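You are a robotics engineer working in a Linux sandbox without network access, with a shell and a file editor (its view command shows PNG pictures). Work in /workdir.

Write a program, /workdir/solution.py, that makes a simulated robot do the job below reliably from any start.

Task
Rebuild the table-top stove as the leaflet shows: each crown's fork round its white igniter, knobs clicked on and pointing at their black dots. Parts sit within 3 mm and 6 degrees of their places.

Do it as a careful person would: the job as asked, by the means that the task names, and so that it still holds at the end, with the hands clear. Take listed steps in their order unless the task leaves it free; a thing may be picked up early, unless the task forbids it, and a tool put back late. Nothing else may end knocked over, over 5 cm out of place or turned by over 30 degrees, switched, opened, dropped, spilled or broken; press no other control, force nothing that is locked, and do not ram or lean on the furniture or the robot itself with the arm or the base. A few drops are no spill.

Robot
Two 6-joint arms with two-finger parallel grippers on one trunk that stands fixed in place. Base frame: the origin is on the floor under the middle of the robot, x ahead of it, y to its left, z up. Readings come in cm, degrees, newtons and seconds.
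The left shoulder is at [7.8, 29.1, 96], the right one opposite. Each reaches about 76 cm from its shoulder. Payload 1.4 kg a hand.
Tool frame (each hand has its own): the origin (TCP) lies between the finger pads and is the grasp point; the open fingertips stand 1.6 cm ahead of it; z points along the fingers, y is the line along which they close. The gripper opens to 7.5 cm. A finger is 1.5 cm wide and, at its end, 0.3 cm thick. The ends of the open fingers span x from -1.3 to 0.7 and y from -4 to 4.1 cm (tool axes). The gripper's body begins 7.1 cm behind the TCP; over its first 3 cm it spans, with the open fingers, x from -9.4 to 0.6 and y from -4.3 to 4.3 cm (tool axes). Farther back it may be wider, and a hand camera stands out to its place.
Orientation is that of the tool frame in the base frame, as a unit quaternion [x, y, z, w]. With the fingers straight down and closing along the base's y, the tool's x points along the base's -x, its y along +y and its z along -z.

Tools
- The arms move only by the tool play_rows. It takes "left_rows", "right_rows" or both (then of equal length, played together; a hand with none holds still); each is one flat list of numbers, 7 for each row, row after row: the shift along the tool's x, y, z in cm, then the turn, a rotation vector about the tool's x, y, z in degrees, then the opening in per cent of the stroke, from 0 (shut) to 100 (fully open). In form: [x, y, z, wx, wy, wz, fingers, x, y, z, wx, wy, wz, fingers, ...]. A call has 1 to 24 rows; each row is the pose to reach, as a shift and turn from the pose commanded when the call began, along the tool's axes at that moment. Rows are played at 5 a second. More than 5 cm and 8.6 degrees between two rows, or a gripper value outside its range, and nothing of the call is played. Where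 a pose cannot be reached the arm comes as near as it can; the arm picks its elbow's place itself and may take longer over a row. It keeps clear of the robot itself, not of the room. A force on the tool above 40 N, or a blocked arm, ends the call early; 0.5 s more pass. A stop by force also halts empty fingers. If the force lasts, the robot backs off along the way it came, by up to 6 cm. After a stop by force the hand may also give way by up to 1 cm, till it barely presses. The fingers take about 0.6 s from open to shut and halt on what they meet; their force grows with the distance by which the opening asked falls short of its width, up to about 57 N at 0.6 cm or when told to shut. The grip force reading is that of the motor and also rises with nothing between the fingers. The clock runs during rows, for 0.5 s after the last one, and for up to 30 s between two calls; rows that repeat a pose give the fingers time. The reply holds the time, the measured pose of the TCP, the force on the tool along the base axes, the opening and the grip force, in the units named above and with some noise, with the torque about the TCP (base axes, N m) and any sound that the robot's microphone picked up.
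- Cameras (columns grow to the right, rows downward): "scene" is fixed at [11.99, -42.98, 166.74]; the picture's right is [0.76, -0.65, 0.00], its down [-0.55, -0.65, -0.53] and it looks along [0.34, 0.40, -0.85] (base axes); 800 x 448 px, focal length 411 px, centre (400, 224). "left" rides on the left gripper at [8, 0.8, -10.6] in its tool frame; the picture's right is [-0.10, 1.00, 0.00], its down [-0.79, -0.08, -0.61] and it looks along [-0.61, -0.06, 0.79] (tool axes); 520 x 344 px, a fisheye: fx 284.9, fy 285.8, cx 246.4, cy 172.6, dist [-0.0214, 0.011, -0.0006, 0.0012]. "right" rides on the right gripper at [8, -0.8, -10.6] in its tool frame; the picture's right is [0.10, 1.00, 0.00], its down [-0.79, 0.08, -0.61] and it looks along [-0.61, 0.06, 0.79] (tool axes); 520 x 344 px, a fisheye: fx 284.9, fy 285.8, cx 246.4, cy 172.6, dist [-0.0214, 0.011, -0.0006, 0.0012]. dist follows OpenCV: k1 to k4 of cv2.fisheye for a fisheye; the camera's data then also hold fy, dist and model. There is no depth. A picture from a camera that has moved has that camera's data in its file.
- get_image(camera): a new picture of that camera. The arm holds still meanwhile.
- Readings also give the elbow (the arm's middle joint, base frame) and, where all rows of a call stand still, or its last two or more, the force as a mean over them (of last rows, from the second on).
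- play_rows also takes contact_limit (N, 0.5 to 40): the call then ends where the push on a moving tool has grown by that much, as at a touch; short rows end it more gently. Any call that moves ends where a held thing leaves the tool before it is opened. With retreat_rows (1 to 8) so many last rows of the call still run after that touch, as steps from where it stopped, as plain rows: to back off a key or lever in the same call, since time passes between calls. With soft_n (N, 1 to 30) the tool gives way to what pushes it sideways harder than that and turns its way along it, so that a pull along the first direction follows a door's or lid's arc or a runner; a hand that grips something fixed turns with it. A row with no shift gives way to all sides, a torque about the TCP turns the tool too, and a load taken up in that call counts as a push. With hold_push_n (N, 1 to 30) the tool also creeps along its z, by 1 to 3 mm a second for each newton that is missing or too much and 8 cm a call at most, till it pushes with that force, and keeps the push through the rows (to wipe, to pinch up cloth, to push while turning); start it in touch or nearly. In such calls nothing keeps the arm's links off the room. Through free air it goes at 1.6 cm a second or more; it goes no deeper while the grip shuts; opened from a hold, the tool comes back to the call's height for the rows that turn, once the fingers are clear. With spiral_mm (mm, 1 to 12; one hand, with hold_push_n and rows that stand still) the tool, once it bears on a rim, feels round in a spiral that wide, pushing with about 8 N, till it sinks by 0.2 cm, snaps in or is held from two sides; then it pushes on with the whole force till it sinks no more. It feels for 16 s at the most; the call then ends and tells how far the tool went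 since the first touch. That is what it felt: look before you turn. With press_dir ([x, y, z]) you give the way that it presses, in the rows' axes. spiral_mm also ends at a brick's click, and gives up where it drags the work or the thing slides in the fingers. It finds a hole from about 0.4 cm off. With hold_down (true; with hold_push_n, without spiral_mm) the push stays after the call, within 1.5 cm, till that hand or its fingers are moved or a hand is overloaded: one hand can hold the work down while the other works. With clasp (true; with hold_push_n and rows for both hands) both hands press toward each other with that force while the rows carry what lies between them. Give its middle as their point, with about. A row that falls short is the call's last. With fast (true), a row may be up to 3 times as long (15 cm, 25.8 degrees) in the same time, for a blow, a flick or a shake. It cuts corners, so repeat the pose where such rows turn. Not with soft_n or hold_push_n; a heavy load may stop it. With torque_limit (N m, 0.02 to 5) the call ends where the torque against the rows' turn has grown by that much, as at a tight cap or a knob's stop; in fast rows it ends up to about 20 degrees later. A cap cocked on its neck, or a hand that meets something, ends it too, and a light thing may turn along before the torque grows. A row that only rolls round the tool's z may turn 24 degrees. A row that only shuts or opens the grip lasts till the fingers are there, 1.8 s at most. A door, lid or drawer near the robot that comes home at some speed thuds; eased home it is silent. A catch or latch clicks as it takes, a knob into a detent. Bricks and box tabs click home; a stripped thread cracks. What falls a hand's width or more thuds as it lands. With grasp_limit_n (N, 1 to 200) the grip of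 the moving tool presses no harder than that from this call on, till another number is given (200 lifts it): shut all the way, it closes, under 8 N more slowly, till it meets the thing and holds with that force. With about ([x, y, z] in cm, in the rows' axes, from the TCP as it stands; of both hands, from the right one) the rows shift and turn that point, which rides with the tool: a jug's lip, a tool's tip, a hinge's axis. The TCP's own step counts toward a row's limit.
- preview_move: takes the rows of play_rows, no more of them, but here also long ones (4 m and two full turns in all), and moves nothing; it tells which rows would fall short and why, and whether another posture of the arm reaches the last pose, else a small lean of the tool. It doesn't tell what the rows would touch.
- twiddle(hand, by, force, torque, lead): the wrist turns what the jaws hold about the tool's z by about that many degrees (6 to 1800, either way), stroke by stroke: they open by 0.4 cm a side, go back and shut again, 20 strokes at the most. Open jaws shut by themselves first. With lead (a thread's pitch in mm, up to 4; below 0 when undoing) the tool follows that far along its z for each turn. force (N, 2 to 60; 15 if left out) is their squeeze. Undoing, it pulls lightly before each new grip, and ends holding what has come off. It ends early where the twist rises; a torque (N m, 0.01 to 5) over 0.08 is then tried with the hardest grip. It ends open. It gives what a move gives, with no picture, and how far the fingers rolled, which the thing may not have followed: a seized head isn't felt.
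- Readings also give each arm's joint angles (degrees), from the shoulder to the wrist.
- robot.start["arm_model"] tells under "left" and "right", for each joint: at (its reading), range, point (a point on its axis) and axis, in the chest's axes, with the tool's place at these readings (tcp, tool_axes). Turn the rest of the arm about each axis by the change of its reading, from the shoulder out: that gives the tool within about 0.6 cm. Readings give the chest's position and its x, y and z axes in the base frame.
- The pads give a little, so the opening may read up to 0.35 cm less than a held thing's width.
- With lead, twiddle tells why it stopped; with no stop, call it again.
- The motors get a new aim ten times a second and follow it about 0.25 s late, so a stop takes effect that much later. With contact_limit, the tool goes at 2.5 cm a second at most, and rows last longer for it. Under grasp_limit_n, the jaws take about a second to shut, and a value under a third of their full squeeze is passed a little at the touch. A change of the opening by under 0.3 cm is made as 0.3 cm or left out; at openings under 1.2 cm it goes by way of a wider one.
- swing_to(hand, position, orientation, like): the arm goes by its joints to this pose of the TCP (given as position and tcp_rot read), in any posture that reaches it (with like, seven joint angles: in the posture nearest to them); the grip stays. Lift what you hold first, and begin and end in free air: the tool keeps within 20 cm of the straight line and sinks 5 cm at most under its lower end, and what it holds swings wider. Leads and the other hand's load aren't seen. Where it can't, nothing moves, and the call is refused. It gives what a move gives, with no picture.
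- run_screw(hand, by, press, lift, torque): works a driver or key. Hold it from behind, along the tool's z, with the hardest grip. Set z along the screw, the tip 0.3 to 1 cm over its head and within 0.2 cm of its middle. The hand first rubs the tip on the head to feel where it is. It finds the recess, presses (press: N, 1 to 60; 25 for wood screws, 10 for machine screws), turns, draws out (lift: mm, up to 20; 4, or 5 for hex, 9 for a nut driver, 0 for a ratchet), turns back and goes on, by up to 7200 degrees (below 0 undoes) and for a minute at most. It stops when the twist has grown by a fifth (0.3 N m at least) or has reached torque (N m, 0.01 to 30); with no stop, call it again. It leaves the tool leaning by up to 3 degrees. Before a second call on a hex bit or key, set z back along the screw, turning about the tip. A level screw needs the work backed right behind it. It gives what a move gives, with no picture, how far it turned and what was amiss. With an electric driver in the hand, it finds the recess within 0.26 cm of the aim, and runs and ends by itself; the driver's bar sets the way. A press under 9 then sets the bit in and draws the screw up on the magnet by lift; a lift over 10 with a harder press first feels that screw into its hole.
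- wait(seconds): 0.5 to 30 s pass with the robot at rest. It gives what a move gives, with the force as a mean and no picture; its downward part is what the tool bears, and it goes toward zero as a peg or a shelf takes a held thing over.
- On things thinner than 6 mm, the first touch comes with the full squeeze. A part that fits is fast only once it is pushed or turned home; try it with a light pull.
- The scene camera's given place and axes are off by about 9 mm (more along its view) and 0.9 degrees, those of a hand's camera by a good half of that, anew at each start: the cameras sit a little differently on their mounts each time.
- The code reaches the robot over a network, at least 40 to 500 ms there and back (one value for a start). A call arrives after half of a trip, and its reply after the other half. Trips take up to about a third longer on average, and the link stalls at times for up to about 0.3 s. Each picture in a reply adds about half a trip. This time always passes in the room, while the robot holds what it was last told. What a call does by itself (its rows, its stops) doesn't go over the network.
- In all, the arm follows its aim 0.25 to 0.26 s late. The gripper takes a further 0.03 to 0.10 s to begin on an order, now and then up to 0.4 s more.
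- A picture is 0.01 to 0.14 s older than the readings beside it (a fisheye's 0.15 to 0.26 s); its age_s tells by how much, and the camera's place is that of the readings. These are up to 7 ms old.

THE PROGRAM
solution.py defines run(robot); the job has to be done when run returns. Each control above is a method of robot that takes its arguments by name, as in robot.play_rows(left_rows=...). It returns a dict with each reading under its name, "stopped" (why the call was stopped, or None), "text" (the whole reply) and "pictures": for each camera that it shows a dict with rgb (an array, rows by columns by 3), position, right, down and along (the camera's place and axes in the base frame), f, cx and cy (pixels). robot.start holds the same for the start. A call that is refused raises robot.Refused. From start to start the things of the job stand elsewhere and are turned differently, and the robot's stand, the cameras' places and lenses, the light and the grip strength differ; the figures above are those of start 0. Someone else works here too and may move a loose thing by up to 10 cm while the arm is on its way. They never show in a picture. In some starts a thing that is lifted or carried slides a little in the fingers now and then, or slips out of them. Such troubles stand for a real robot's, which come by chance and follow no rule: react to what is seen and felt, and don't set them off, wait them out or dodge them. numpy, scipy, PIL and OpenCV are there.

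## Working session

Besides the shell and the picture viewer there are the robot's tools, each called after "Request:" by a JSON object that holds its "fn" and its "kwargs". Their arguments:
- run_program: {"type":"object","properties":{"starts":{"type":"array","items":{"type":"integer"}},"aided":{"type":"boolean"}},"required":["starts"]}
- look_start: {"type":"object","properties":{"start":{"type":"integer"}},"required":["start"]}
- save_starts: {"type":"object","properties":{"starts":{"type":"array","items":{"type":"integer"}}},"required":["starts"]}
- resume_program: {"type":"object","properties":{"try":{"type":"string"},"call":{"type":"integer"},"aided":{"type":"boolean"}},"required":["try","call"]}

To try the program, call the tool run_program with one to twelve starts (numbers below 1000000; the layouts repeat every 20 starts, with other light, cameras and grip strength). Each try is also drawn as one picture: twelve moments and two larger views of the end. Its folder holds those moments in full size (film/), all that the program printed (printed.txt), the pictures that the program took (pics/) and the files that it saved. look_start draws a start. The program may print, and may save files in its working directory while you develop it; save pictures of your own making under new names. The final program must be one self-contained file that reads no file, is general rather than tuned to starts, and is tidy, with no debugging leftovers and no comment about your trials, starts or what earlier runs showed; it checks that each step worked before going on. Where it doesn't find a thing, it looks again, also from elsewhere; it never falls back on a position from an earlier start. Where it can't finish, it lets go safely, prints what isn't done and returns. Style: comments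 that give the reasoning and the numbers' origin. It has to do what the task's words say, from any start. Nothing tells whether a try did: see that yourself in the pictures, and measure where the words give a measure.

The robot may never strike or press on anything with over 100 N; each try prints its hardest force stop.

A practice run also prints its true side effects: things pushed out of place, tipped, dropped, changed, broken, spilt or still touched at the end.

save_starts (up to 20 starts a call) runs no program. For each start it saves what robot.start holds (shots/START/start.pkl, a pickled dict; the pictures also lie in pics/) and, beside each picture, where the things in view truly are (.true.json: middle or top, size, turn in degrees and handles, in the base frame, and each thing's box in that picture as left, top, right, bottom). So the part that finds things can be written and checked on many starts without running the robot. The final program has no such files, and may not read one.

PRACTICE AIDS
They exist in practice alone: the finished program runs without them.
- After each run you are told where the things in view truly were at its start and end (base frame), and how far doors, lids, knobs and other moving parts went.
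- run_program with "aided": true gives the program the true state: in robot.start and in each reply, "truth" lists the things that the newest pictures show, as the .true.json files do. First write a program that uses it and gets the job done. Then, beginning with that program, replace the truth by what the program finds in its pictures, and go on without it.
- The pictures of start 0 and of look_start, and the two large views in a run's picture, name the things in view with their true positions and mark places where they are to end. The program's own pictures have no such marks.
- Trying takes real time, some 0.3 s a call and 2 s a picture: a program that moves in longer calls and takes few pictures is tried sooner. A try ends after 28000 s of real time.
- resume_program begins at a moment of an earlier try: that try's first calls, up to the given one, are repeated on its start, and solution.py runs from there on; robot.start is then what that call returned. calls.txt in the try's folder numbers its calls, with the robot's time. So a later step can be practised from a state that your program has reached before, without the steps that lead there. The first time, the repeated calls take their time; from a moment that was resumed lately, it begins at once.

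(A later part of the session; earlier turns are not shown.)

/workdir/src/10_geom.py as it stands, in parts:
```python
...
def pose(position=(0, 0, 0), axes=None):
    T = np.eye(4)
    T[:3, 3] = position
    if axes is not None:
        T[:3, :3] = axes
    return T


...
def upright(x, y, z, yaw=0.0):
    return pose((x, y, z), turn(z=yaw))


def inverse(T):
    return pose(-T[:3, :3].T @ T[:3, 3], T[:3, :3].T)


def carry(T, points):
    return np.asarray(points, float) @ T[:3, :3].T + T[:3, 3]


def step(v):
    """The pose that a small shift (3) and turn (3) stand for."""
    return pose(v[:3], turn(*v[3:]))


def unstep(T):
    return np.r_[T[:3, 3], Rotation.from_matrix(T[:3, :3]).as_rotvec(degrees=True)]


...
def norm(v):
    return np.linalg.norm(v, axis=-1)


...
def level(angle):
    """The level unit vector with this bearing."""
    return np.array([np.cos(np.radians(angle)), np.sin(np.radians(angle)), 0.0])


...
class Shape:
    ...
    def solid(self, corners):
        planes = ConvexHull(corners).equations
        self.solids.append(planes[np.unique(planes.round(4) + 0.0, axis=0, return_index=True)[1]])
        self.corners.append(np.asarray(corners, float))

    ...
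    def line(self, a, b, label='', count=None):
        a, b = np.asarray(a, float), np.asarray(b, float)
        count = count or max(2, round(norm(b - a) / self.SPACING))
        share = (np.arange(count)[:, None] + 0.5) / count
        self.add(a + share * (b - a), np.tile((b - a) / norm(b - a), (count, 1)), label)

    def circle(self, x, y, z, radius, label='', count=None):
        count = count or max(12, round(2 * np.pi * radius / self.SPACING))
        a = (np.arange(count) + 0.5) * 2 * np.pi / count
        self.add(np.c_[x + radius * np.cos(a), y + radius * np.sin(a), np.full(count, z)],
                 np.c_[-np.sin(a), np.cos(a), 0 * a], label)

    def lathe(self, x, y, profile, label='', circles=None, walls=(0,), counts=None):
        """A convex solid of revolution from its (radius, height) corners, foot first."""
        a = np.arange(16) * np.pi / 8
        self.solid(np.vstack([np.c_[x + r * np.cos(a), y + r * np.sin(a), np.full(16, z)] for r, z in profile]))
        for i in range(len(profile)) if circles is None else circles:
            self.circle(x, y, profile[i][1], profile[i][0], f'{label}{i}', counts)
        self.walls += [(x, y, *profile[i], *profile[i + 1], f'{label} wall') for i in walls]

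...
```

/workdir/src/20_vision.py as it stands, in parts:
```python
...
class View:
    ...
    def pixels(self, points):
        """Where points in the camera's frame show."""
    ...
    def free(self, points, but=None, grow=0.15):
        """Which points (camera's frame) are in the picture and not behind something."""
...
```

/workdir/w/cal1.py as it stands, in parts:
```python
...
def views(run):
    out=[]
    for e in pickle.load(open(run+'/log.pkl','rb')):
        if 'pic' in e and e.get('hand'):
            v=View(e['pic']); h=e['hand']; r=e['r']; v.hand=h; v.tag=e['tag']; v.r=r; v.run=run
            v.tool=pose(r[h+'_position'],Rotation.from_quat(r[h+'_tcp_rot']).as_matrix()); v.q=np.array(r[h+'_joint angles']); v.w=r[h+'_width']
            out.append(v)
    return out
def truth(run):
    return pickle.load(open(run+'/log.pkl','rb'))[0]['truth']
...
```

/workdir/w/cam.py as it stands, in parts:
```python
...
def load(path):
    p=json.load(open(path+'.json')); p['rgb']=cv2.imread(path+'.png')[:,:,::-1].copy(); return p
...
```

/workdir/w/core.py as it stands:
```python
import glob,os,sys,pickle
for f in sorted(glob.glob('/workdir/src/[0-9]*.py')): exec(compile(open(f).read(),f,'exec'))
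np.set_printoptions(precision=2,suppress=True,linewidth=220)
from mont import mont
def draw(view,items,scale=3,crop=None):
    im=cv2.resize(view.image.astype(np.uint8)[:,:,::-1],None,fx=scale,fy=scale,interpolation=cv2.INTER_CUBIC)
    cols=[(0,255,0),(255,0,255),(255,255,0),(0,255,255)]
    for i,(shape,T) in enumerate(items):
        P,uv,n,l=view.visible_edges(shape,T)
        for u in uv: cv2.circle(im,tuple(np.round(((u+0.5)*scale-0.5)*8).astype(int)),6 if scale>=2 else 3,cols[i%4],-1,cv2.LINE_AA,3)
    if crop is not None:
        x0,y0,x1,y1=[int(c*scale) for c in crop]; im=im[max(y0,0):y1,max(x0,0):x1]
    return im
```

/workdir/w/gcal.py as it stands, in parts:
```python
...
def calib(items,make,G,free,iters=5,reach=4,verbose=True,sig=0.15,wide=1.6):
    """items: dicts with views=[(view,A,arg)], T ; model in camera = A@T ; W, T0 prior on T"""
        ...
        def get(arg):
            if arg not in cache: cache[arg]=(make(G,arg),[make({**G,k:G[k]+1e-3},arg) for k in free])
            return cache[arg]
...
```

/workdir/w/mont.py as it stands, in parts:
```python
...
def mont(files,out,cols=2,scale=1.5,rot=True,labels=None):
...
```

View /workdir/w/a.png

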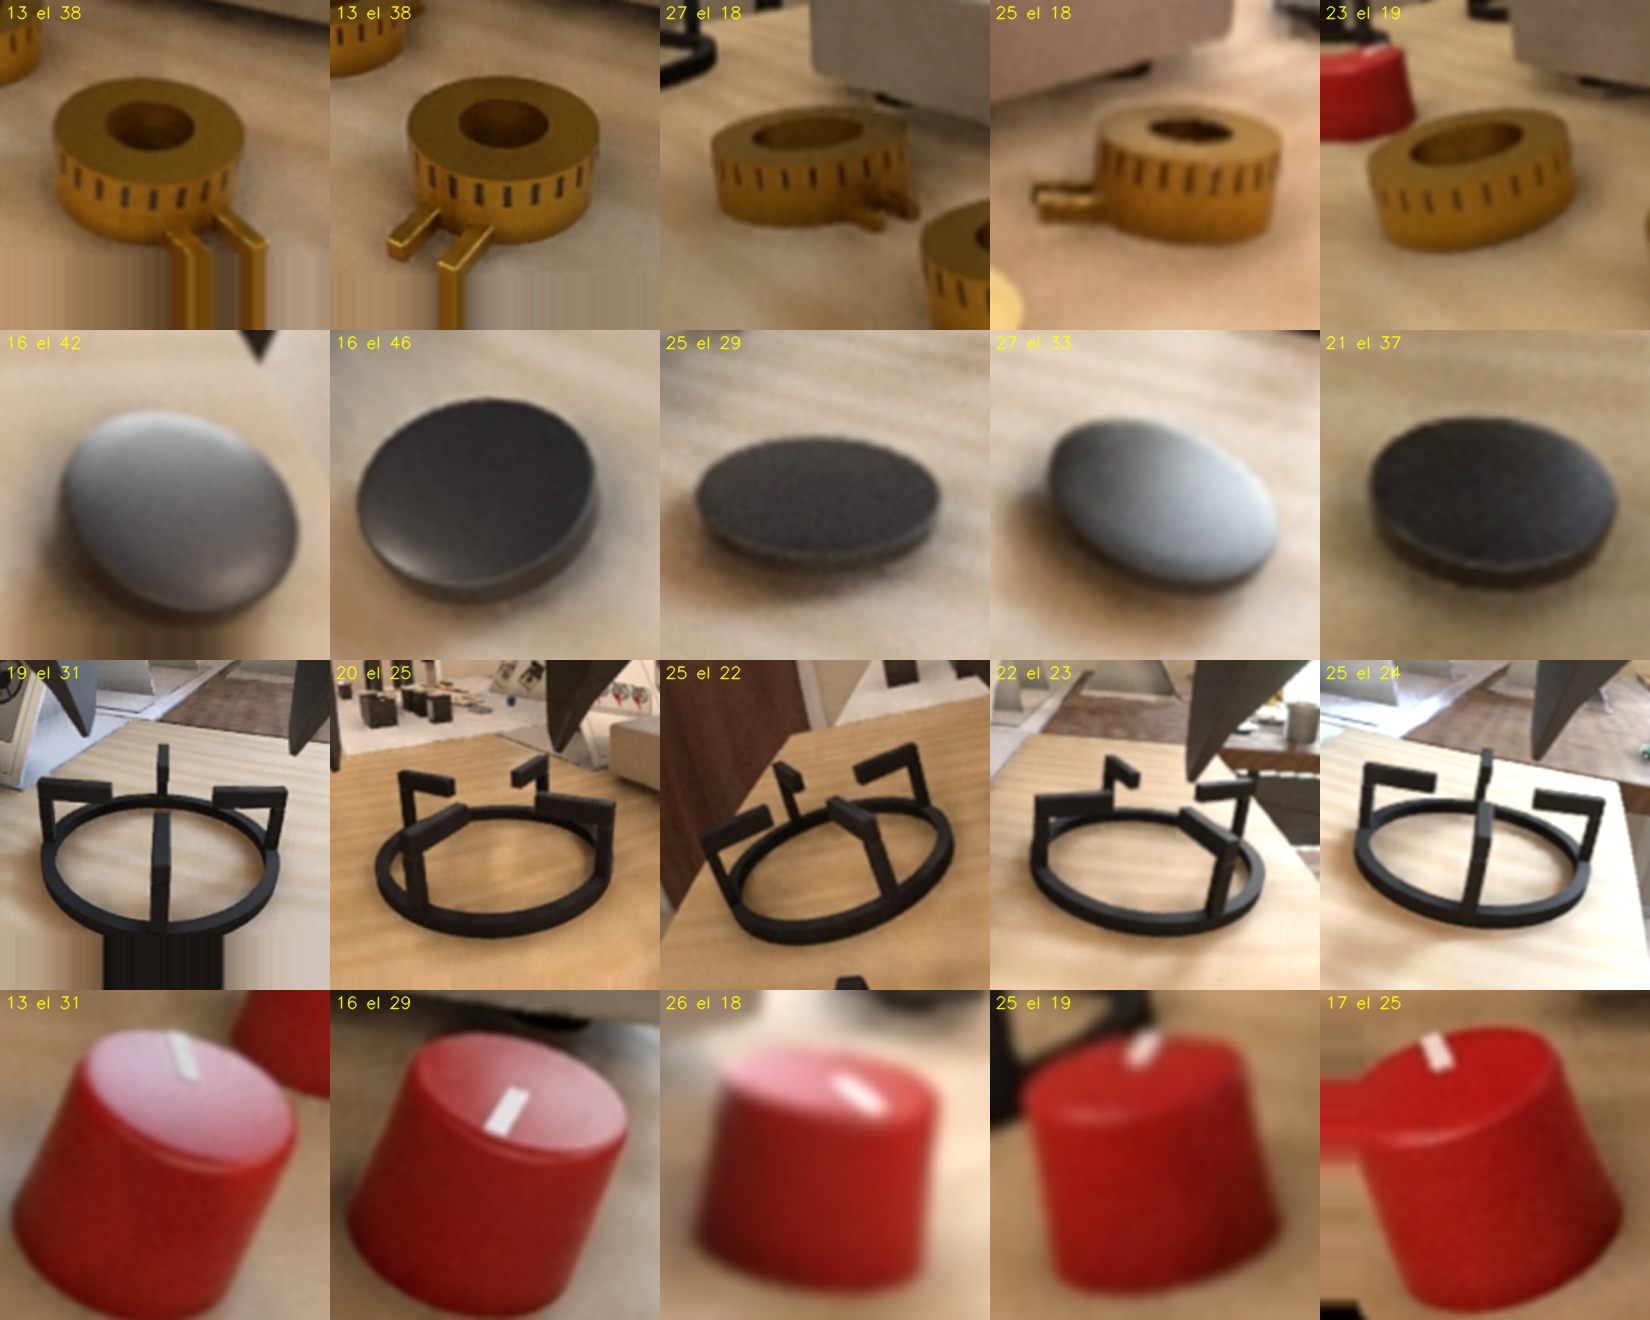

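```bash
cd /workdir/w && cat > mods.py <<'E'
from cal1 import *
from fcal2 import fingers
F,M=pickle.load(open('f2.pkl','rb'))
G,_=pickle.load(open('g3.pkl','rb'))
TRI=[((-7.15,2.68),-7.83,0.30),((-9.02,1.89),-9.52,0.21),((-9.83,0),-10.22,0.16)]
def stove2(G):
    s=Shape(); g=type('G',(),G)
    s.box((-g.hx,-g.hy,-g.H),(g.hx,g.hy,0))
    for i,z,lab in((g.bev/2,-g.bev/2+0.1,'rim'),(0,-g.H,'foot')):
        c=[(a*(g.hx-i+0.1),b*(g.hy-i+0.1),z) for a,b in((-1,-1),(1,-1),(1,1),(-1,1))]
        for k in range(4): s.line(c[k],c[(k+1)%4],lab+str(k),count=16 if k%2==0 else 32)
    for n,y in(('L',g.pitch),('M',0),('R',-g.pitch)):
        s.lathe(g.bx,y,[(g.pr,0),(g.pr,g.pz1),(g.pr2,g.pz2)],'plate',walls=(),counts=64)
        b=G['b'+n]
        s.lathe(g.bx,y,[(b,g.pz2),(b,g.bz1),(b-g.bch,g.bz2)],'boss',counts=24)
        s.circle(g.bx,y,g.bz2,g.jr,'jet',8)
        s.lathe(g.bx-G['i'+n],y,[(g.ir,g.pz2),(g.ir,1.8)],'ign',circles=())
        s.circle(g.dx,y,0,g.dr,'dot',12)
        s.lathe(g.sx,y,[(g.wr,0),(g.wr,g.wz)],'washer',circles=(1,),walls=(),counts=28)
        s.lathe(g.sx,y,[(g.sr,g.wz),(g.sr,g.sz-0.1),(g.sr-0.1,g.sz)],'spindle',circles=(2,),counts=8)
        for i in range(3):
            ax,ay,bx,hw=[G[f't{i}{k}'] for k in'xybw']; c=[(ax,y+ay,0),(bx,y+ay+hw,0),(bx,y+ay-hw,0)]
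            for k in range(3): s.line(c[k],c[k-1],f'tri{i}',3)
    return s
for i,((ax,ay),bx,hw) in enumerate(TRI): G.update({f't{i}x':ax,f't{i}y':ay,f't{i}b':bx,f't{i}w':hw})
def hand2(w):
    s=Shape()
    for sg in(-1,1):
        secs=[(1.6,-0.75,0.25),(-0.7,-3.0,0.75),(-4.3,-6.8,2.3),(-7,-9.4,2.4)]
        for a,b in zip(secs,secs[1:]): s.solid([(x,sg*(w/2+y),z) for z,xb,t in(a,b) for x,y in((0.65,0),(0.65,t),(xb,0),(xb,0.3 if z>-6 else t))])
    s.box((-9.4,-6.2,-12),(0.9,6.2,-5.9))
    return s
def allviews():
    out={}
    for run in sorted(glob.glob('../runs/006_*')):
        V=views(run); out[run]=V
        for v in V:
            v.grip=inverse(v.told)@v.tool@M[run[-7:]+v.hand]; v.blockers=[(hand2(v.w),v.grip)]
    return out
E
cat > cal4.py <<'E'
from mods import *
from gcal import calib
res=pickle.load(open('poses1.pkl','rb')); S=stove2(G); items=[]
for run,V in allviews().items():
    t=truth(run)[0]; Ts=upright(*t['centre'][:2],78.6,t['yaw']+90)
    for h in('left','right'):
        W=[v for v in V if v.hand==h]
        Es=np.array([unstep(inverse(v.tool)@res[run,h,v.tag]@inverse(v.told)@v.tool) for v in W]); E0=step(np.median(Es[2:9],0))
        for v,e in zip(W,Es):
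            mount=inverse(v.tool)@v.told; c=[]
            for E,sig,reach in((step(e),.3,6),(E0,.4,14),(E0,.2,8)):
                m=fit([(v,S,lambda x:inverse(v.tool@E@step(x)@mount)@Ts)],np.array([sig]*3+[sig*3]*3),reach,30); E=E@step(m.x)
                m=fit([(v,S,lambda x:inverse(v.tool@E@step(x)@mount)@Ts)],np.array([.3]*3+[1]*3),5,20); E=E@step(m.x)
                d=unstep(inverse(E0)@E); c.append((m.score-0.5*(d[:3]@d[:3]/.4**2+d[3:]@d[3:]/1.0**2),E,m))
            sc,E,m=max(c,key=lambda a:a[0])
            items.append(dict(views=[(v,np.eye(4),0)],T=inverse(v.tool@E@mount)@Ts,key=(run,h,v.tag),m=m))
        print(run[-7:],h,np.array([o['m'].support[0] for o in items[-17:]]),[int(o['m'].count[0]) for o in items[-17:]])
good=[o for o in items if o['m'].count[0]>250 and o['m'].support[0]>0.4 and o['key'][2][0]=='v']
calib(good,lambda G,a:stove2(G),G,[k for k in G if k not in('pitch','bch','bz2','bev')],iters=6,reach=3,wide=1.0)
pickle.dump((G,{o['key']:(o['T'],o['m'].support[0],o['m'].count[0]) for o in items}),open('g4.pkl','wb'))
E
time python3 cal4.py
```

```text
_start1 left [0.69 0.69 0.73 0.76 0.76 0.73 0.74 0.75 0.78 0.82 0.6  0.78 0.75 0.74 0.74 0.87 0.74] [839, 725, 717, 731, 704, 810, 729, 548, 674, 79, 635, 226, 215, 420, 492, 86, 723]
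_start1 right [0.68 0.72 0.75 0.75 0.73 0.74 0.76 0.73 0.78 0.66 0.63 0.77 0.75 0.78 0.72 0.78 0.72] [868, 882, 821, 692, 646, 617, 799, 576, 732, 168, 555, 269, 160, 383, 412, 121, 795]
start13 left [0.7  0.72 0.75 0.72 0.76 0.68 0.72 0.74 0.76 0.79 0.62 0.79 0.69 0.76 0.73 0.69 0.75] [1035, 1018, 846, 597, 524, 586, 824, 643, 676, 193, 590, 214, 174, 302, 261, 68, 687]
start13 right [0.59 0.61 0.58 0.6  0.61 0.63 0.62 0.7  0.68 0.57 0.62 0.73 0.77 0.54 0.56 0.61 0.56] [871, 723, 672, 798, 792, 787, 701, 544, 770, 85, 568, 260, 160, 567, 693, 272, 628]
_start2 left [0.6  0.63 0.63 0.59 0.67 0.61 0.62 0.64 0.62 0.65 0.51 0.7  0.62 0.6  0.56 0.77 0.63] [954, 1004, 884, 699, 667, 688, 827, 673, 696, 158, 617, 260, 213, 400, 388, 87, 788]
_start2 right [0.65 0.68 0.68 0.7  0.71 0.68 0.7  0.71 0.75 0.63 0.63 0.78 0.77 0.68 0.66 0.72 0.63] [872, 871, 754, 755, 760, 698, 773, 582, 788, 171, 572, 241, 152, 609, 649, 190, 800]
_start4 left [0.62 0.63 0.66 0.63 0.69 0.65 0.64 0.63 0.63 0.67 0.57 0.76 0.62 0.63 0.62 0.74 0.68] [975, 1032, 876, 719, 703, 713, 850, 698, 725, 150, 681, 215, 248, 421, 475, 101, 851]
_start4 right [0.65 0.68 0.64 0.64 0.72 0.67 0.67 0.72 0.69 0.7  0.56 0.72 0.7  0.62 0.62 0.75 0.59] [933, 986, 777, 801, 831, 728, 747, 674, 819, 98, 711, 345, 282, 638, 653, 236, 865]
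_start7 left [0.68 0.71 0.74 0.72 0.75 0.72 0.71 0.72 0.74 0.74 0.63 0.83 0.8  0.78 0.76 0.73 0.74] [733, 621, 700, 652, 686, 804, 662, 519, 596, 134, 512, 251, 178, 389, 404, 213, 776]
_start7 right [0.59 0.62 0.59 0.62 0.65 0.62 0.59 0.64 0.66 0.59 0.53 0.67 0.66 0.62 0.63 0.58 0.58] [765, 813, 768, 682, 694, 683, 792, 688, 694, 234, 565, 276, 193, 468, 498, 276, 911]
_start9 left [0.61 0.63 0.67 0.63 0.68 0.62 0.62 0.68 0.67 0.7  0.56 0.75 0.72 0.71 0.65 0.67 0.71] [826, 565, 573, 692, 773, 856, 562, 541, 518, 95, 688, 211, 229, 455, 512, 262, 773]
_start9 right [0.56 0.58 0.59 0.62 0.61 0.64 0.6  0.6  0.61 0.61 0.49 0.64 0.63 0.65 0.6  0.57 0.56] [832, 852, 832, 726, 701, 612, 859, 703, 760, 227, 557, 310, 165, 409, 423, 345, 852]
2 hx=10.716 hy=21.346 H=3.809 bx=3.149 pr=5.328 pz1=0.366 pr2=5.101 pz2=0.572 bL=1.535 bM=0.826 bR=1.192 bz1=1.206 jr=0.225 iL=3.547 iM=2.609 iR=3.045 ir=0.195 dx=-4.857 dr=0.243 sx=-7.457 wr=1.193 wz=0.178 sr=0.273 sz=1.358 t0x=-7.001 t0y=2.684 t0b=-7.736 t0w=0.297 t1x=-8.884 t1y=1.901 t1b=-9.442 t1w=0.227 t2x=-9.679 t2y=0.001 t2b=-10.139 t2w=0.174
5 hx=10.699 hy=21.323 H=3.827 bx=3.146 pr=5.332 pz1=0.367 pr2=5.095 pz2=0.570 bL=1.534 bM=0.827 bR=1.191 bz1=1.201 jr=0.229 iL=3.545 iM=2.607 iR=3.044 ir=0.198 dx=-4.860 dr=0.244 sx=-7.458 wr=1.190 wz=0.180 sr=0.274 sz=1.358 t0x=-6.982 t0y=2.683 t0b=-7.740 t0w=0.296 t1x=-8.861 t1y=1.900 t1b=-9.445 t1w=0.227 t2x=-9.636 t2y=0.002 t2b=-10.143 t2w=0.172
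boss wall: sup 0.64 b 0.16 sd 0.30 rms 0.63 | boss0: sup 0.59 b 0.04 sd 0.16 rms 0.53 | boss1: sup 0.86 b -0.03 sd 0.12 rms 0.40 | boss2: sup 0.65 b -0.09 sd 0.19 rms 0.59 | dot: sup 0.85 b 0.03 sd 0.15 rms 0.32 | foot0: sup 0.63 b -0.09 sd 0.25 rms 0.49 | foot2: sup 0.73 b -0.19 sd 0.27 rms 0.38 | foot3: sup 0.77 b 0.07 sd 0.22 rms 0.36 | ign wall: sup 0.84 b 0.00 sd 0.21 rms 0.44 | jet: sup 0.52 b -0.08 sd 0.27 rms 0.72 | plate0: sup 0.89 b -0.02 sd 0.11 rms 0.28 | plate1: sup 0.78 b 0.04 sd 0.10 rms 0.41 | plate2: sup 0.68 b -0.05 sd 0.14 rms 0.51 | rim0: sup 0.66 b 0.06 sd 0.48 rms 0.65 | rim1: sup 0.81 b 0.03 sd 0.20 rms 0.40 | rim2: sup 0.71 b 0.23 sd 0.41 rms 0.60 | rim3: sup 0.58 b 0.02 sd 0.47 rms 0.75 | spindle wall: sup 0.79 b 0.05 sd 0.19 rms 0.47 | spindle2: sup 0.65 b 0.07 sd 0.22 rms 0.63 | tri0: sup 0.70 b 0.05 sd 0.22 rms 0.46 | tri1: sup 0.63 b 0.03 sd 0.23 rms 0.46 | tri2: sup 0.52 b 0.08 sd 0.24 rms 0.57 | washer1: sup 0.70 b -0.01 sd 0.09 rms 0.43
real	1m11.009s
user	1m26.690s
sys	0m0.446s
```

```bash
cd /workdir/w && cat > pmods.py <<'E'
from mods import *
def bar(s,low,high,T,lab,counts=(4,4,4)):
    s.box(low,high,T)
    for ax in range(3):
        if not counts[ax]: continue
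        o=[i for i in range(3) if i!=ax]
        for a in(low,high):
            for b in(low,high):
                p=np.zeros(3); p[o[0]]=a[o[0]]; p[o[1]]=b[o[1]]; q=p.copy(); p[ax]=low[ax]; q[ax]=high[ax]
                s.line(carry(T,p),carry(T,q),lab+str(ax),counts[ax])
def crown(P,k):
    s=Shape(); r=P[f'r{k}']; h=P['h']
    s.lathe(0,0,[(r,0),(r,h)],'c',counts=48); s.circle(0,0,h,P[f'i{k}'],'hole',32)
    for sg in(-1,1):
        y=sorted([sg*P['g'],sg*P['o']]); bar(s,(-r-P['l'],y[0],P['z0']),(-r+0.1,y[1],P['z1']),np.eye(4),'fork',(5,2,2))
    return s
PC=dict(r0=2.8,r1=2.35,r2=1.9,i0=1.62,i1=1.27,i2=.92,h=1.6,g=.35,o=.65,l=1.2,z0=0.0,z1=.35)
def disc(P,k):
    s=Shape(); r=P[f'r{k}']
    s.lathe(0,0,[(r,P['z0']),(r,P['z1'])],'d',counts=48); s.lathe(0,0,[(r,P['z1']),(0.7*r,P['z1']+0.1),(0.1,1.2)],circles=(),walls=())
    return s
PD=dict(r0=2.95,r1=2.5,r2=2.05,z0=.55,z1=1.0)
def knob(P,k):
    s=Shape()
    s.lathe(0,0,[(P['r0'],0),(P['r1'],P['z1']),(P['r2'],P['h'])],'k',counts=36)
    c=[(P['m0'],-P['mw'],P['h']+.02),(P['m1'],-P['mw'],P['h']+.02),(P['m1'],P['mw'],P['h']+.02),(P['m0'],P['mw'],P['h']+.02)]
    s.line(c[0],c[1],'mark',6); s.line(c[2],c[3],'mark',6); s.line(c[3],c[0],'markend',2)
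    return s
PK=dict(r0=1.8,r1=1.62,z1=2.25,r2=1.5,h=2.4,m0=.5,m1=1.5,mw=.15)
def support(P,k):
    s=Shape(); n=24
    for i in range(n):
        s.solid([r*level((i+j)*360/n)+(0,0,z) for j in(0,1) for r in(P['ri']/np.cos(np.pi/n),P['ro']) for z in(0,P['h'])])
    for r,a in((P['ri'],'in'),(P['ro'],'out')):
        for z,b in((0,'0'),(P['h'],'1')): s.circle(0,0,z,r,a+b,72)
    for i in range(4):
        T=upright(0,0,0,45+90*i)
        bar(s,(P['p0'],-P['pw'],P['h']),(P['p1'],P['pw'],P['b0']),T,'post',(0,0,6))
        bar(s,(P['bi'],-P['bw'],P['b0']),(P['p1'],P['bw'],P['b1']),T,'bar',(8,2,2))
    return s
PS=dict(ri=5.45,ro=6.1,h=.7,p0=5.5,p1=6.1,pw=.3,b0=3.5,b1=4.3,bi=2.3,bw=.25)
KIND={'crown':(crown,PC,90),'disc':(disc,PD,0),'knob':(knob,PK,90),'support':(support,PS,0)}
def kind(t):
    n=t['name'].split(); return n[-1],{'large':0,'medium':1,'small':2}.get(n[0],0)
E
cat > cal5.py <<'E'
from pmods import *
from gcal import calib
G4,Ts=pickle.load(open('g4.pkl','rb')); S=stove2(G4); I={k:[] for k in KIND}
mk={(k,i):KIND[k][0](KIND[k][1],i) for k in KIND for i in range(3)}
for run,V in allviews().items():
    T=truth(run); St=upright(*T[0]['centre'][:2],78.6,T[0]['yaw']+90)@pose((-0.146,0,0)); parts=[]
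    for t in T[1:]:
        k,i=kind(t); yaw=t['yaw']+KIND[k][2]; c=np.r_[t['centre'][:2],74.0]
        if k=='crown': c+=0.6*level(yaw)
        parts.append((k,i,inverse(St)@upright(*c,yaw)))
    V=[v for v in V if Ts[run,v.hand,v.tag][2]>200 and Ts[run,v.hand,v.tag][1]>.5]
    for v in V: v.A=Ts[run,v.hand,v.tag][0]; v.blockers+=[(S,v.A)]
    for k,i,P in parts:
        sel=[]
        for v in V:
            X=(v.A@P)[:3,3]
            if norm(X)<(28 if k!='support' else 34) and v.free(carry(v.A@P,mk[k,i].points[::3])).mean()>.85: sel.append(v)
        if len(sel)<2: continue
        m=fit([(v,mk[k,i],lambda x,v=v:v.A@P@step(np.r_[x[:3],0,0,x[3]])) for v in sel],np.array([.4,.4,.2,3]),12,30)
        I[k].append(dict(views=[(v,v.A,i) for v in sel],T=P@step(np.r_[m.x[:3],0,0,m.x[3]]),T0=P,W=np.diag(1/np.array([1,1,1e-3,1e-2,1e-2,5])**2),x=m.x,sup=m.support.mean()))
out={}
for k,items in I.items():
    print(k,len(items),sum(len(o['views']) for o in items),'x',np.mean([o['x'] for o in items],0),np.std([o['x'] for o in items],0),np.mean([o['sup'] for o in items]))
    # each view gets its own pose, held near the common one
    sub=[dict(views=[w],T=o['T'],T0=o['T'],W=np.diag(1/np.array([.1,.1,.07,.4,.4,1])**2)) for o in items for w in o['views']]
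    f,P,_=KIND[k]; calib(sub[::2] if k=='support' else sub,f,P,list(P),iters=8,reach=3,wide=1.2); out[k]=P
    I[k]=sub
pickle.dump(out,open('p5.pkl','wb'))
ims=[]
for k,sub in I.items():
    sub=sorted(sub[::2],key=lambda o:norm((o['views'][0][1]@o['T'])[:3,3]))
    for o in sub[:10:2]:
        v,A,i=o['views'][0]; T=A@o['T']; sh=KIND[k][0](out[k],i); uv=v.pixels(carry(T,sh.points)); c=(uv.min(0)+uv.max(0))/2; r=(uv.max(0)-uv.min(0)).max()*.6
        ims.append(cv2.resize(draw(v,[(sh,T)],4,(c[0]-r,c[1]-r,c[0]+r,c[1]+r)),(330,330)))
mont(ims,'a.png',5,1)
E
time python3 cal5.py
```

```text
crown 18 76 x [-0.01 -0.04 -0.11 -0.26] [0.08 0.08 0.06 0.53] 0.5590645274288742
3 r0=2.790 r1=2.337 r2=1.893 i0=1.570 i1=1.212 i2=0.855 h=1.585 g=0.369 o=0.709 l=1.187 z0=0.006 z1=0.406
7 r0=2.788 r1=2.334 r2=1.891 i0=1.572 i1=1.213 i2=0.857 h=1.590 g=0.344 o=0.731 l=1.183 z0=0.015 z1=0.441
c wall: sup 0.72 b 0.18 sd 0.25 rms 0.54 | c0: sup 0.87 b 0.08 sd 0.16 rms 0.33 | c1: sup 0.84 b -0.06 sd 0.12 rms 0.33 | fork0: sup 0.75 b -0.02 sd 0.11 rms 0.48 | fork1: sup 0.70 b -0.05 sd 0.23 rms 0.53 | fork2: sup 0.68 b -0.01 sd 0.24 rms 0.61 | hole: sup 0.91 b 0.02 sd 0.17 rms 0.24
disc 6 15 x [-0.06 -0.13 -0.19 -0.  ] [0.09 0.12 0.1  0.  ] 0.6790820718621317
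3 r0=2.919 r1=2.500 r2=2.010 z0=0.525 z1=0.988
7 r0=2.921 r1=2.500 r2=2.013 z0=0.521 z1=0.992
d wall: sup 0.92 b -0.00 sd 0.22 rms 0.28 | d0: sup 0.89 b 0.03 sd 0.13 rms 0.32 | d1: sup 0.83 b -0.03 sd 0.10 rms 0.39
knob 14 41 x [ 0.05  0.05 -0.16 -0.39] [0.14 0.12 0.1  0.91] 0.6028734204708713
3 r0=1.742 r1=1.589 z1=2.339 r2=1.565 h=2.394 m0=0.608 m1=1.500 mw=0.175
7 r0=1.741 r1=1.591 z1=2.345 r2=1.577 h=2.385 m0=0.625 m1=1.500 mw=0.176
k wall: sup 0.86 b 0.10 sd 0.21 rms 0.43 | k0: sup 0.91 b -0.03 sd 0.23 rms 0.33 | k1: sup 0.79 b -0.00 sd 0.15 rms 0.46 | k2: sup 0.76 b -0.01 sd 0.19 rms 0.50 | mark: sup 0.90 b -0.04 sd 0.22 rms 0.40 | markend: sup 0.30 b -0.01 sd 0.74 rms 1.04
support 7 24 x [-0.    0.02 -0.2  -0.4 ] [0.14 0.14 0.02 0.31] 0.549083408059731
3 ri=5.410 ro=6.104 h=0.722 p0=5.500 p1=6.074 pw=0.324 b0=3.282 b1=4.230 bi=2.446 bw=0.304
7 ri=5.409 ro=6.102 h=0.713 p0=5.502 p1=6.072 pw=0.317 b0=3.293 b1=4.199 bi=2.459 bw=0.317
bar0: sup 0.72 b 0.00 sd 0.05 rms 0.55 | bar1: sup 0.69 b 0.02 sd 0.12 rms 0.55 | bar2: sup 0.70 b -0.00 sd 0.09 rms 0.51 | in0: sup 0.94 b -0.14 sd 0.15 rms 0.26 | in1: sup 0.71 b 0.00 sd 0.17 rms 0.56 | out0: sup 0.96 b -0.10 sd 0.12 rms 0.25 | out1: sup 0.81 b 0.10 sd 0.14 rms 0.40 | post2: sup 0.70 b 0.01 sd 0.07 rms 0.54
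real	0m10.372s
user	0m10.065s
sys	0m0.480s
```

View /workdir/w/a.png

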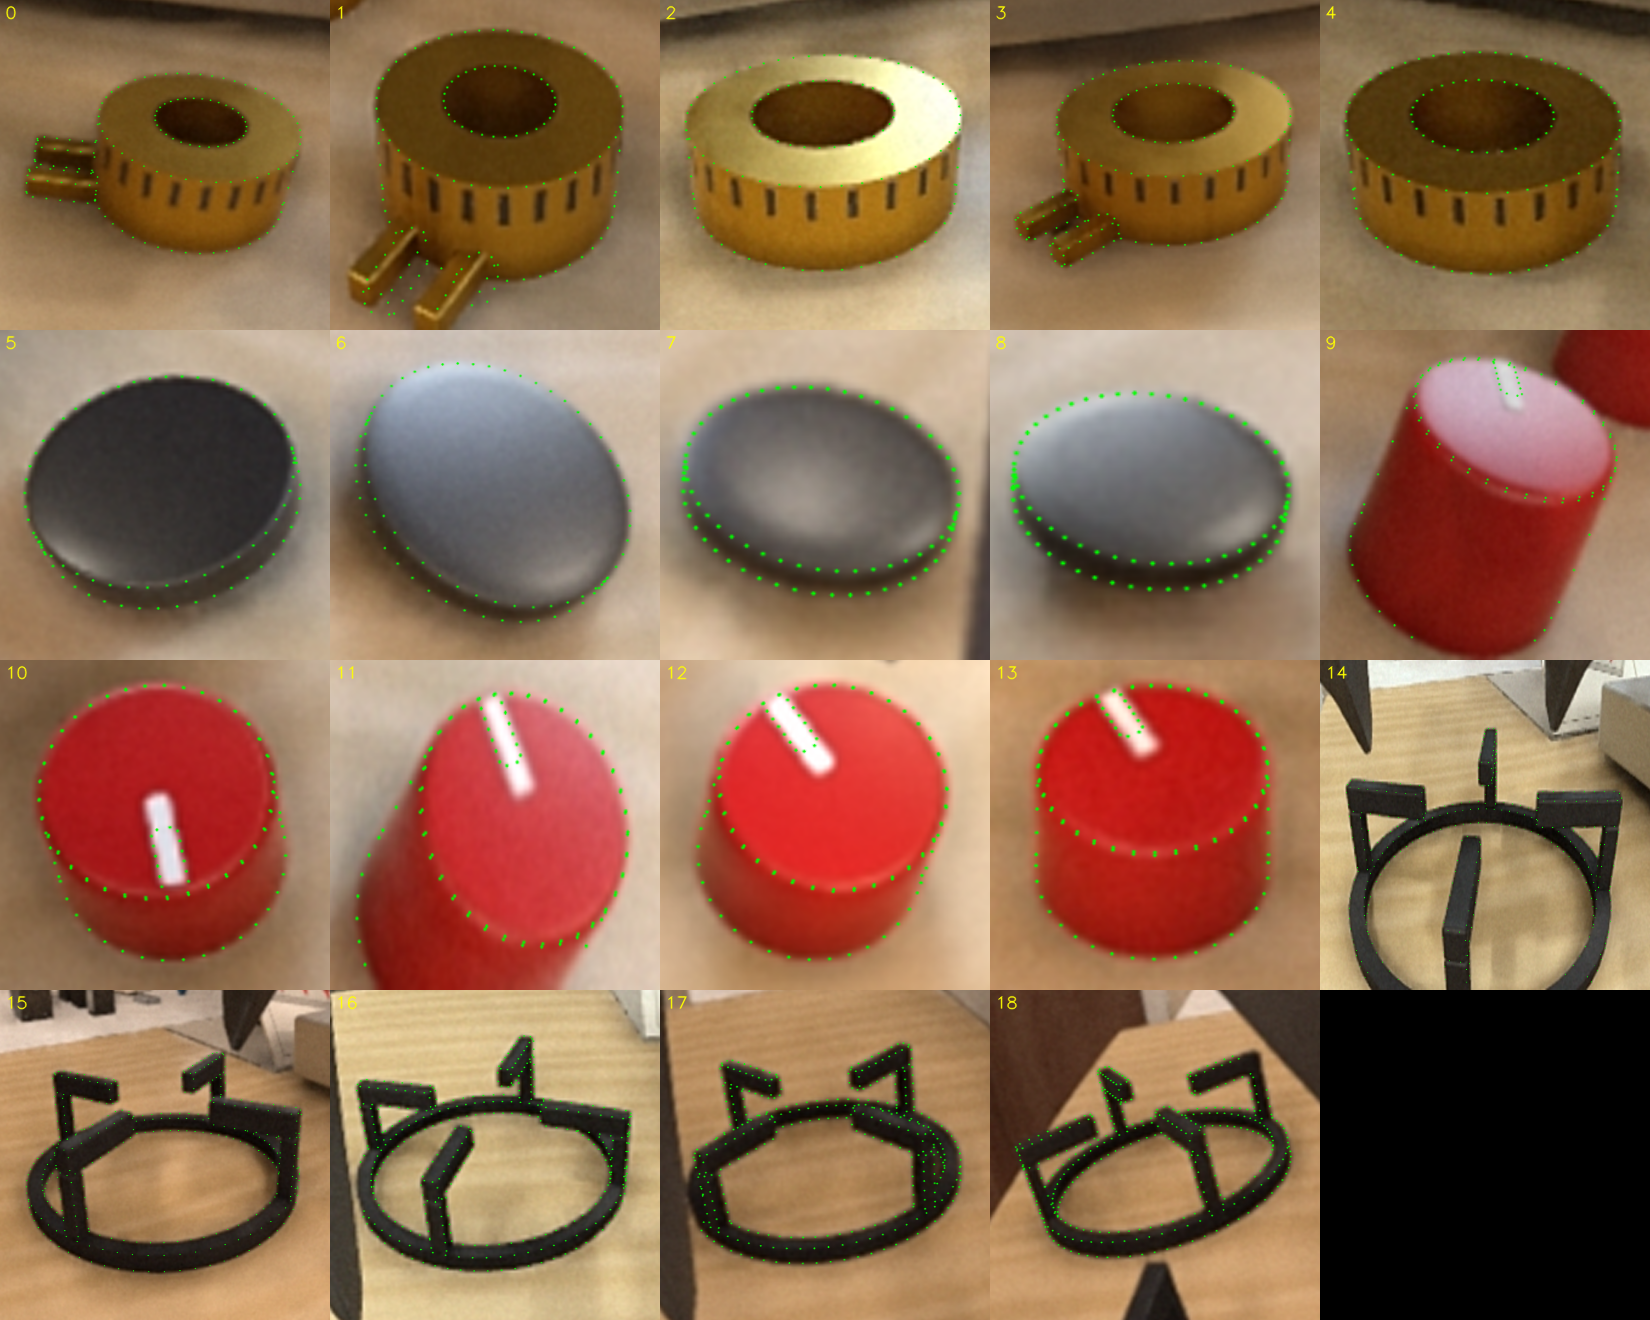

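```bash
cd /workdir/w && sed -i 's/g=.35,o=.65,l=1.2,z0=0.0,z1=.35/g=.45,o=.75,l=1.2,z0=0.0,z1=.33/; s/m0=.5,m1=1.5/m0=.1,m1=1.5/; s/i0=1.62,i1=1.27,i2=.92/i0=1.57,i1=1.22,i2=.86/; s/PK=dict(r0=1.8,r1=1.62,z1=2.25,r2=1.5/PK=dict(r0=1.78,r1=1.62,z1=2.25,r2=1.47/; s/b0=3.5,b1=4.3,bi=2.3,bw=.25/b0=3.3,b1=4.25,bi=2.45,bw=.3/' pmods.py && sed -i 's/78.6,T/78.8,T/' cal5.py && python3 cal5.py
```

```text
crown 18 77 x [-0.01 -0.04  0.08 -0.3 ] [0.08 0.08 0.06 0.77] 0.5958402128633673
3 r0=2.791 r1=2.337 r2=1.892 i0=1.570 i1=1.212 i2=0.854 h=1.585 g=0.393 o=0.725 l=1.188 z0=0.007 z1=0.394
7 r0=2.789 r1=2.334 r2=1.891 i0=1.571 i1=1.213 i2=0.855 h=1.590 g=0.348 o=0.734 l=1.185 z0=0.009 z1=0.432
c wall: sup 0.72 b 0.19 sd 0.26 rms 0.54 | c0: sup 0.87 b 0.08 sd 0.16 rms 0.34 | c1: sup 0.84 b -0.07 sd 0.12 rms 0.33 | fork0: sup 0.75 b -0.02 sd 0.11 rms 0.49 | fork1: sup 0.70 b -0.07 sd 0.25 rms 0.55 | fork2: sup 0.68 b -0.00 sd 0.25 rms 0.61 | hole: sup 0.91 b 0.02 sd 0.17 rms 0.25
disc 6 15 x [-0.1  -0.09 -0.04 -0.  ] [0.11 0.1  0.14 0.  ] 0.6878241714139713
3 r0=2.932 r1=2.500 r2=2.011 z0=0.532 z1=0.990
7 r0=2.923 r1=2.500 r2=2.012 z0=0.534 z1=1.007
d wall: sup 0.90 b -0.00 sd 0.17 rms 0.30 | d0: sup 0.87 b 0.03 sd 0.12 rms 0.36 | d1: sup 0.82 b -0.02 sd 0.11 rms 0.40
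knob 14 41 x [ 0.05  0.05  0.05 -0.32] [0.15 0.12 0.1  0.83] 0.5971905962632595
3 r0=1.742 r1=1.588 z1=2.337 r2=1.562 h=2.397 m0=0.185 m1=1.500 mw=0.175
7 r0=1.741 r1=1.592 z1=2.340 r2=1.574 h=2.391 m0=0.187 m1=1.500 mw=0.176
k wall: sup 0.86 b 0.10 sd 0.21 rms 0.42 | k0: sup 0.92 b -0.03 sd 0.22 rms 0.33 | k1: sup 0.79 b 0.00 sd 0.15 rms 0.47 | k2: sup 0.75 b -0.00 sd 0.19 rms 0.52 | mark: sup 0.90 b -0.04 sd 0.22 rms 0.40 | markend: sup 0.87 b -0.02 sd 0.49 rms 0.49
support 6 21 x [-0.03  0.03  0.02 -0.44] [0.12 0.14 0.02 0.33] 0.6220800504989668
3 ri=5.403 ro=6.090 h=0.733 p0=5.481 p1=6.067 pw=0.301 b0=3.287 b1=4.227 bi=2.462 bw=0.297
7 ri=5.401 ro=6.093 h=0.716 p0=5.492 p1=6.068 pw=0.300 b0=3.299 b1=4.196 bi=2.466 bw=0.308
bar0: sup 0.71 b -0.00 sd 0.05 rms 0.56 | bar1: sup 0.69 b 0.01 sd 0.12 rms 0.52 | bar2: sup 0.72 b -0.00 sd 0.08 rms 0.48 | in0: sup 0.93 b -0.16 sd 0.19 rms 0.28 | in1: sup 0.70 b 0.05 sd 0.12 rms 0.56 | out0: sup 0.96 b -0.09 sd 0.12 rms 0.23 | out1: sup 0.80 b 0.09 sd 0.14 rms 0.43 | post2: sup 0.70 b 0.00 sd 0.06 rms 0.49
```

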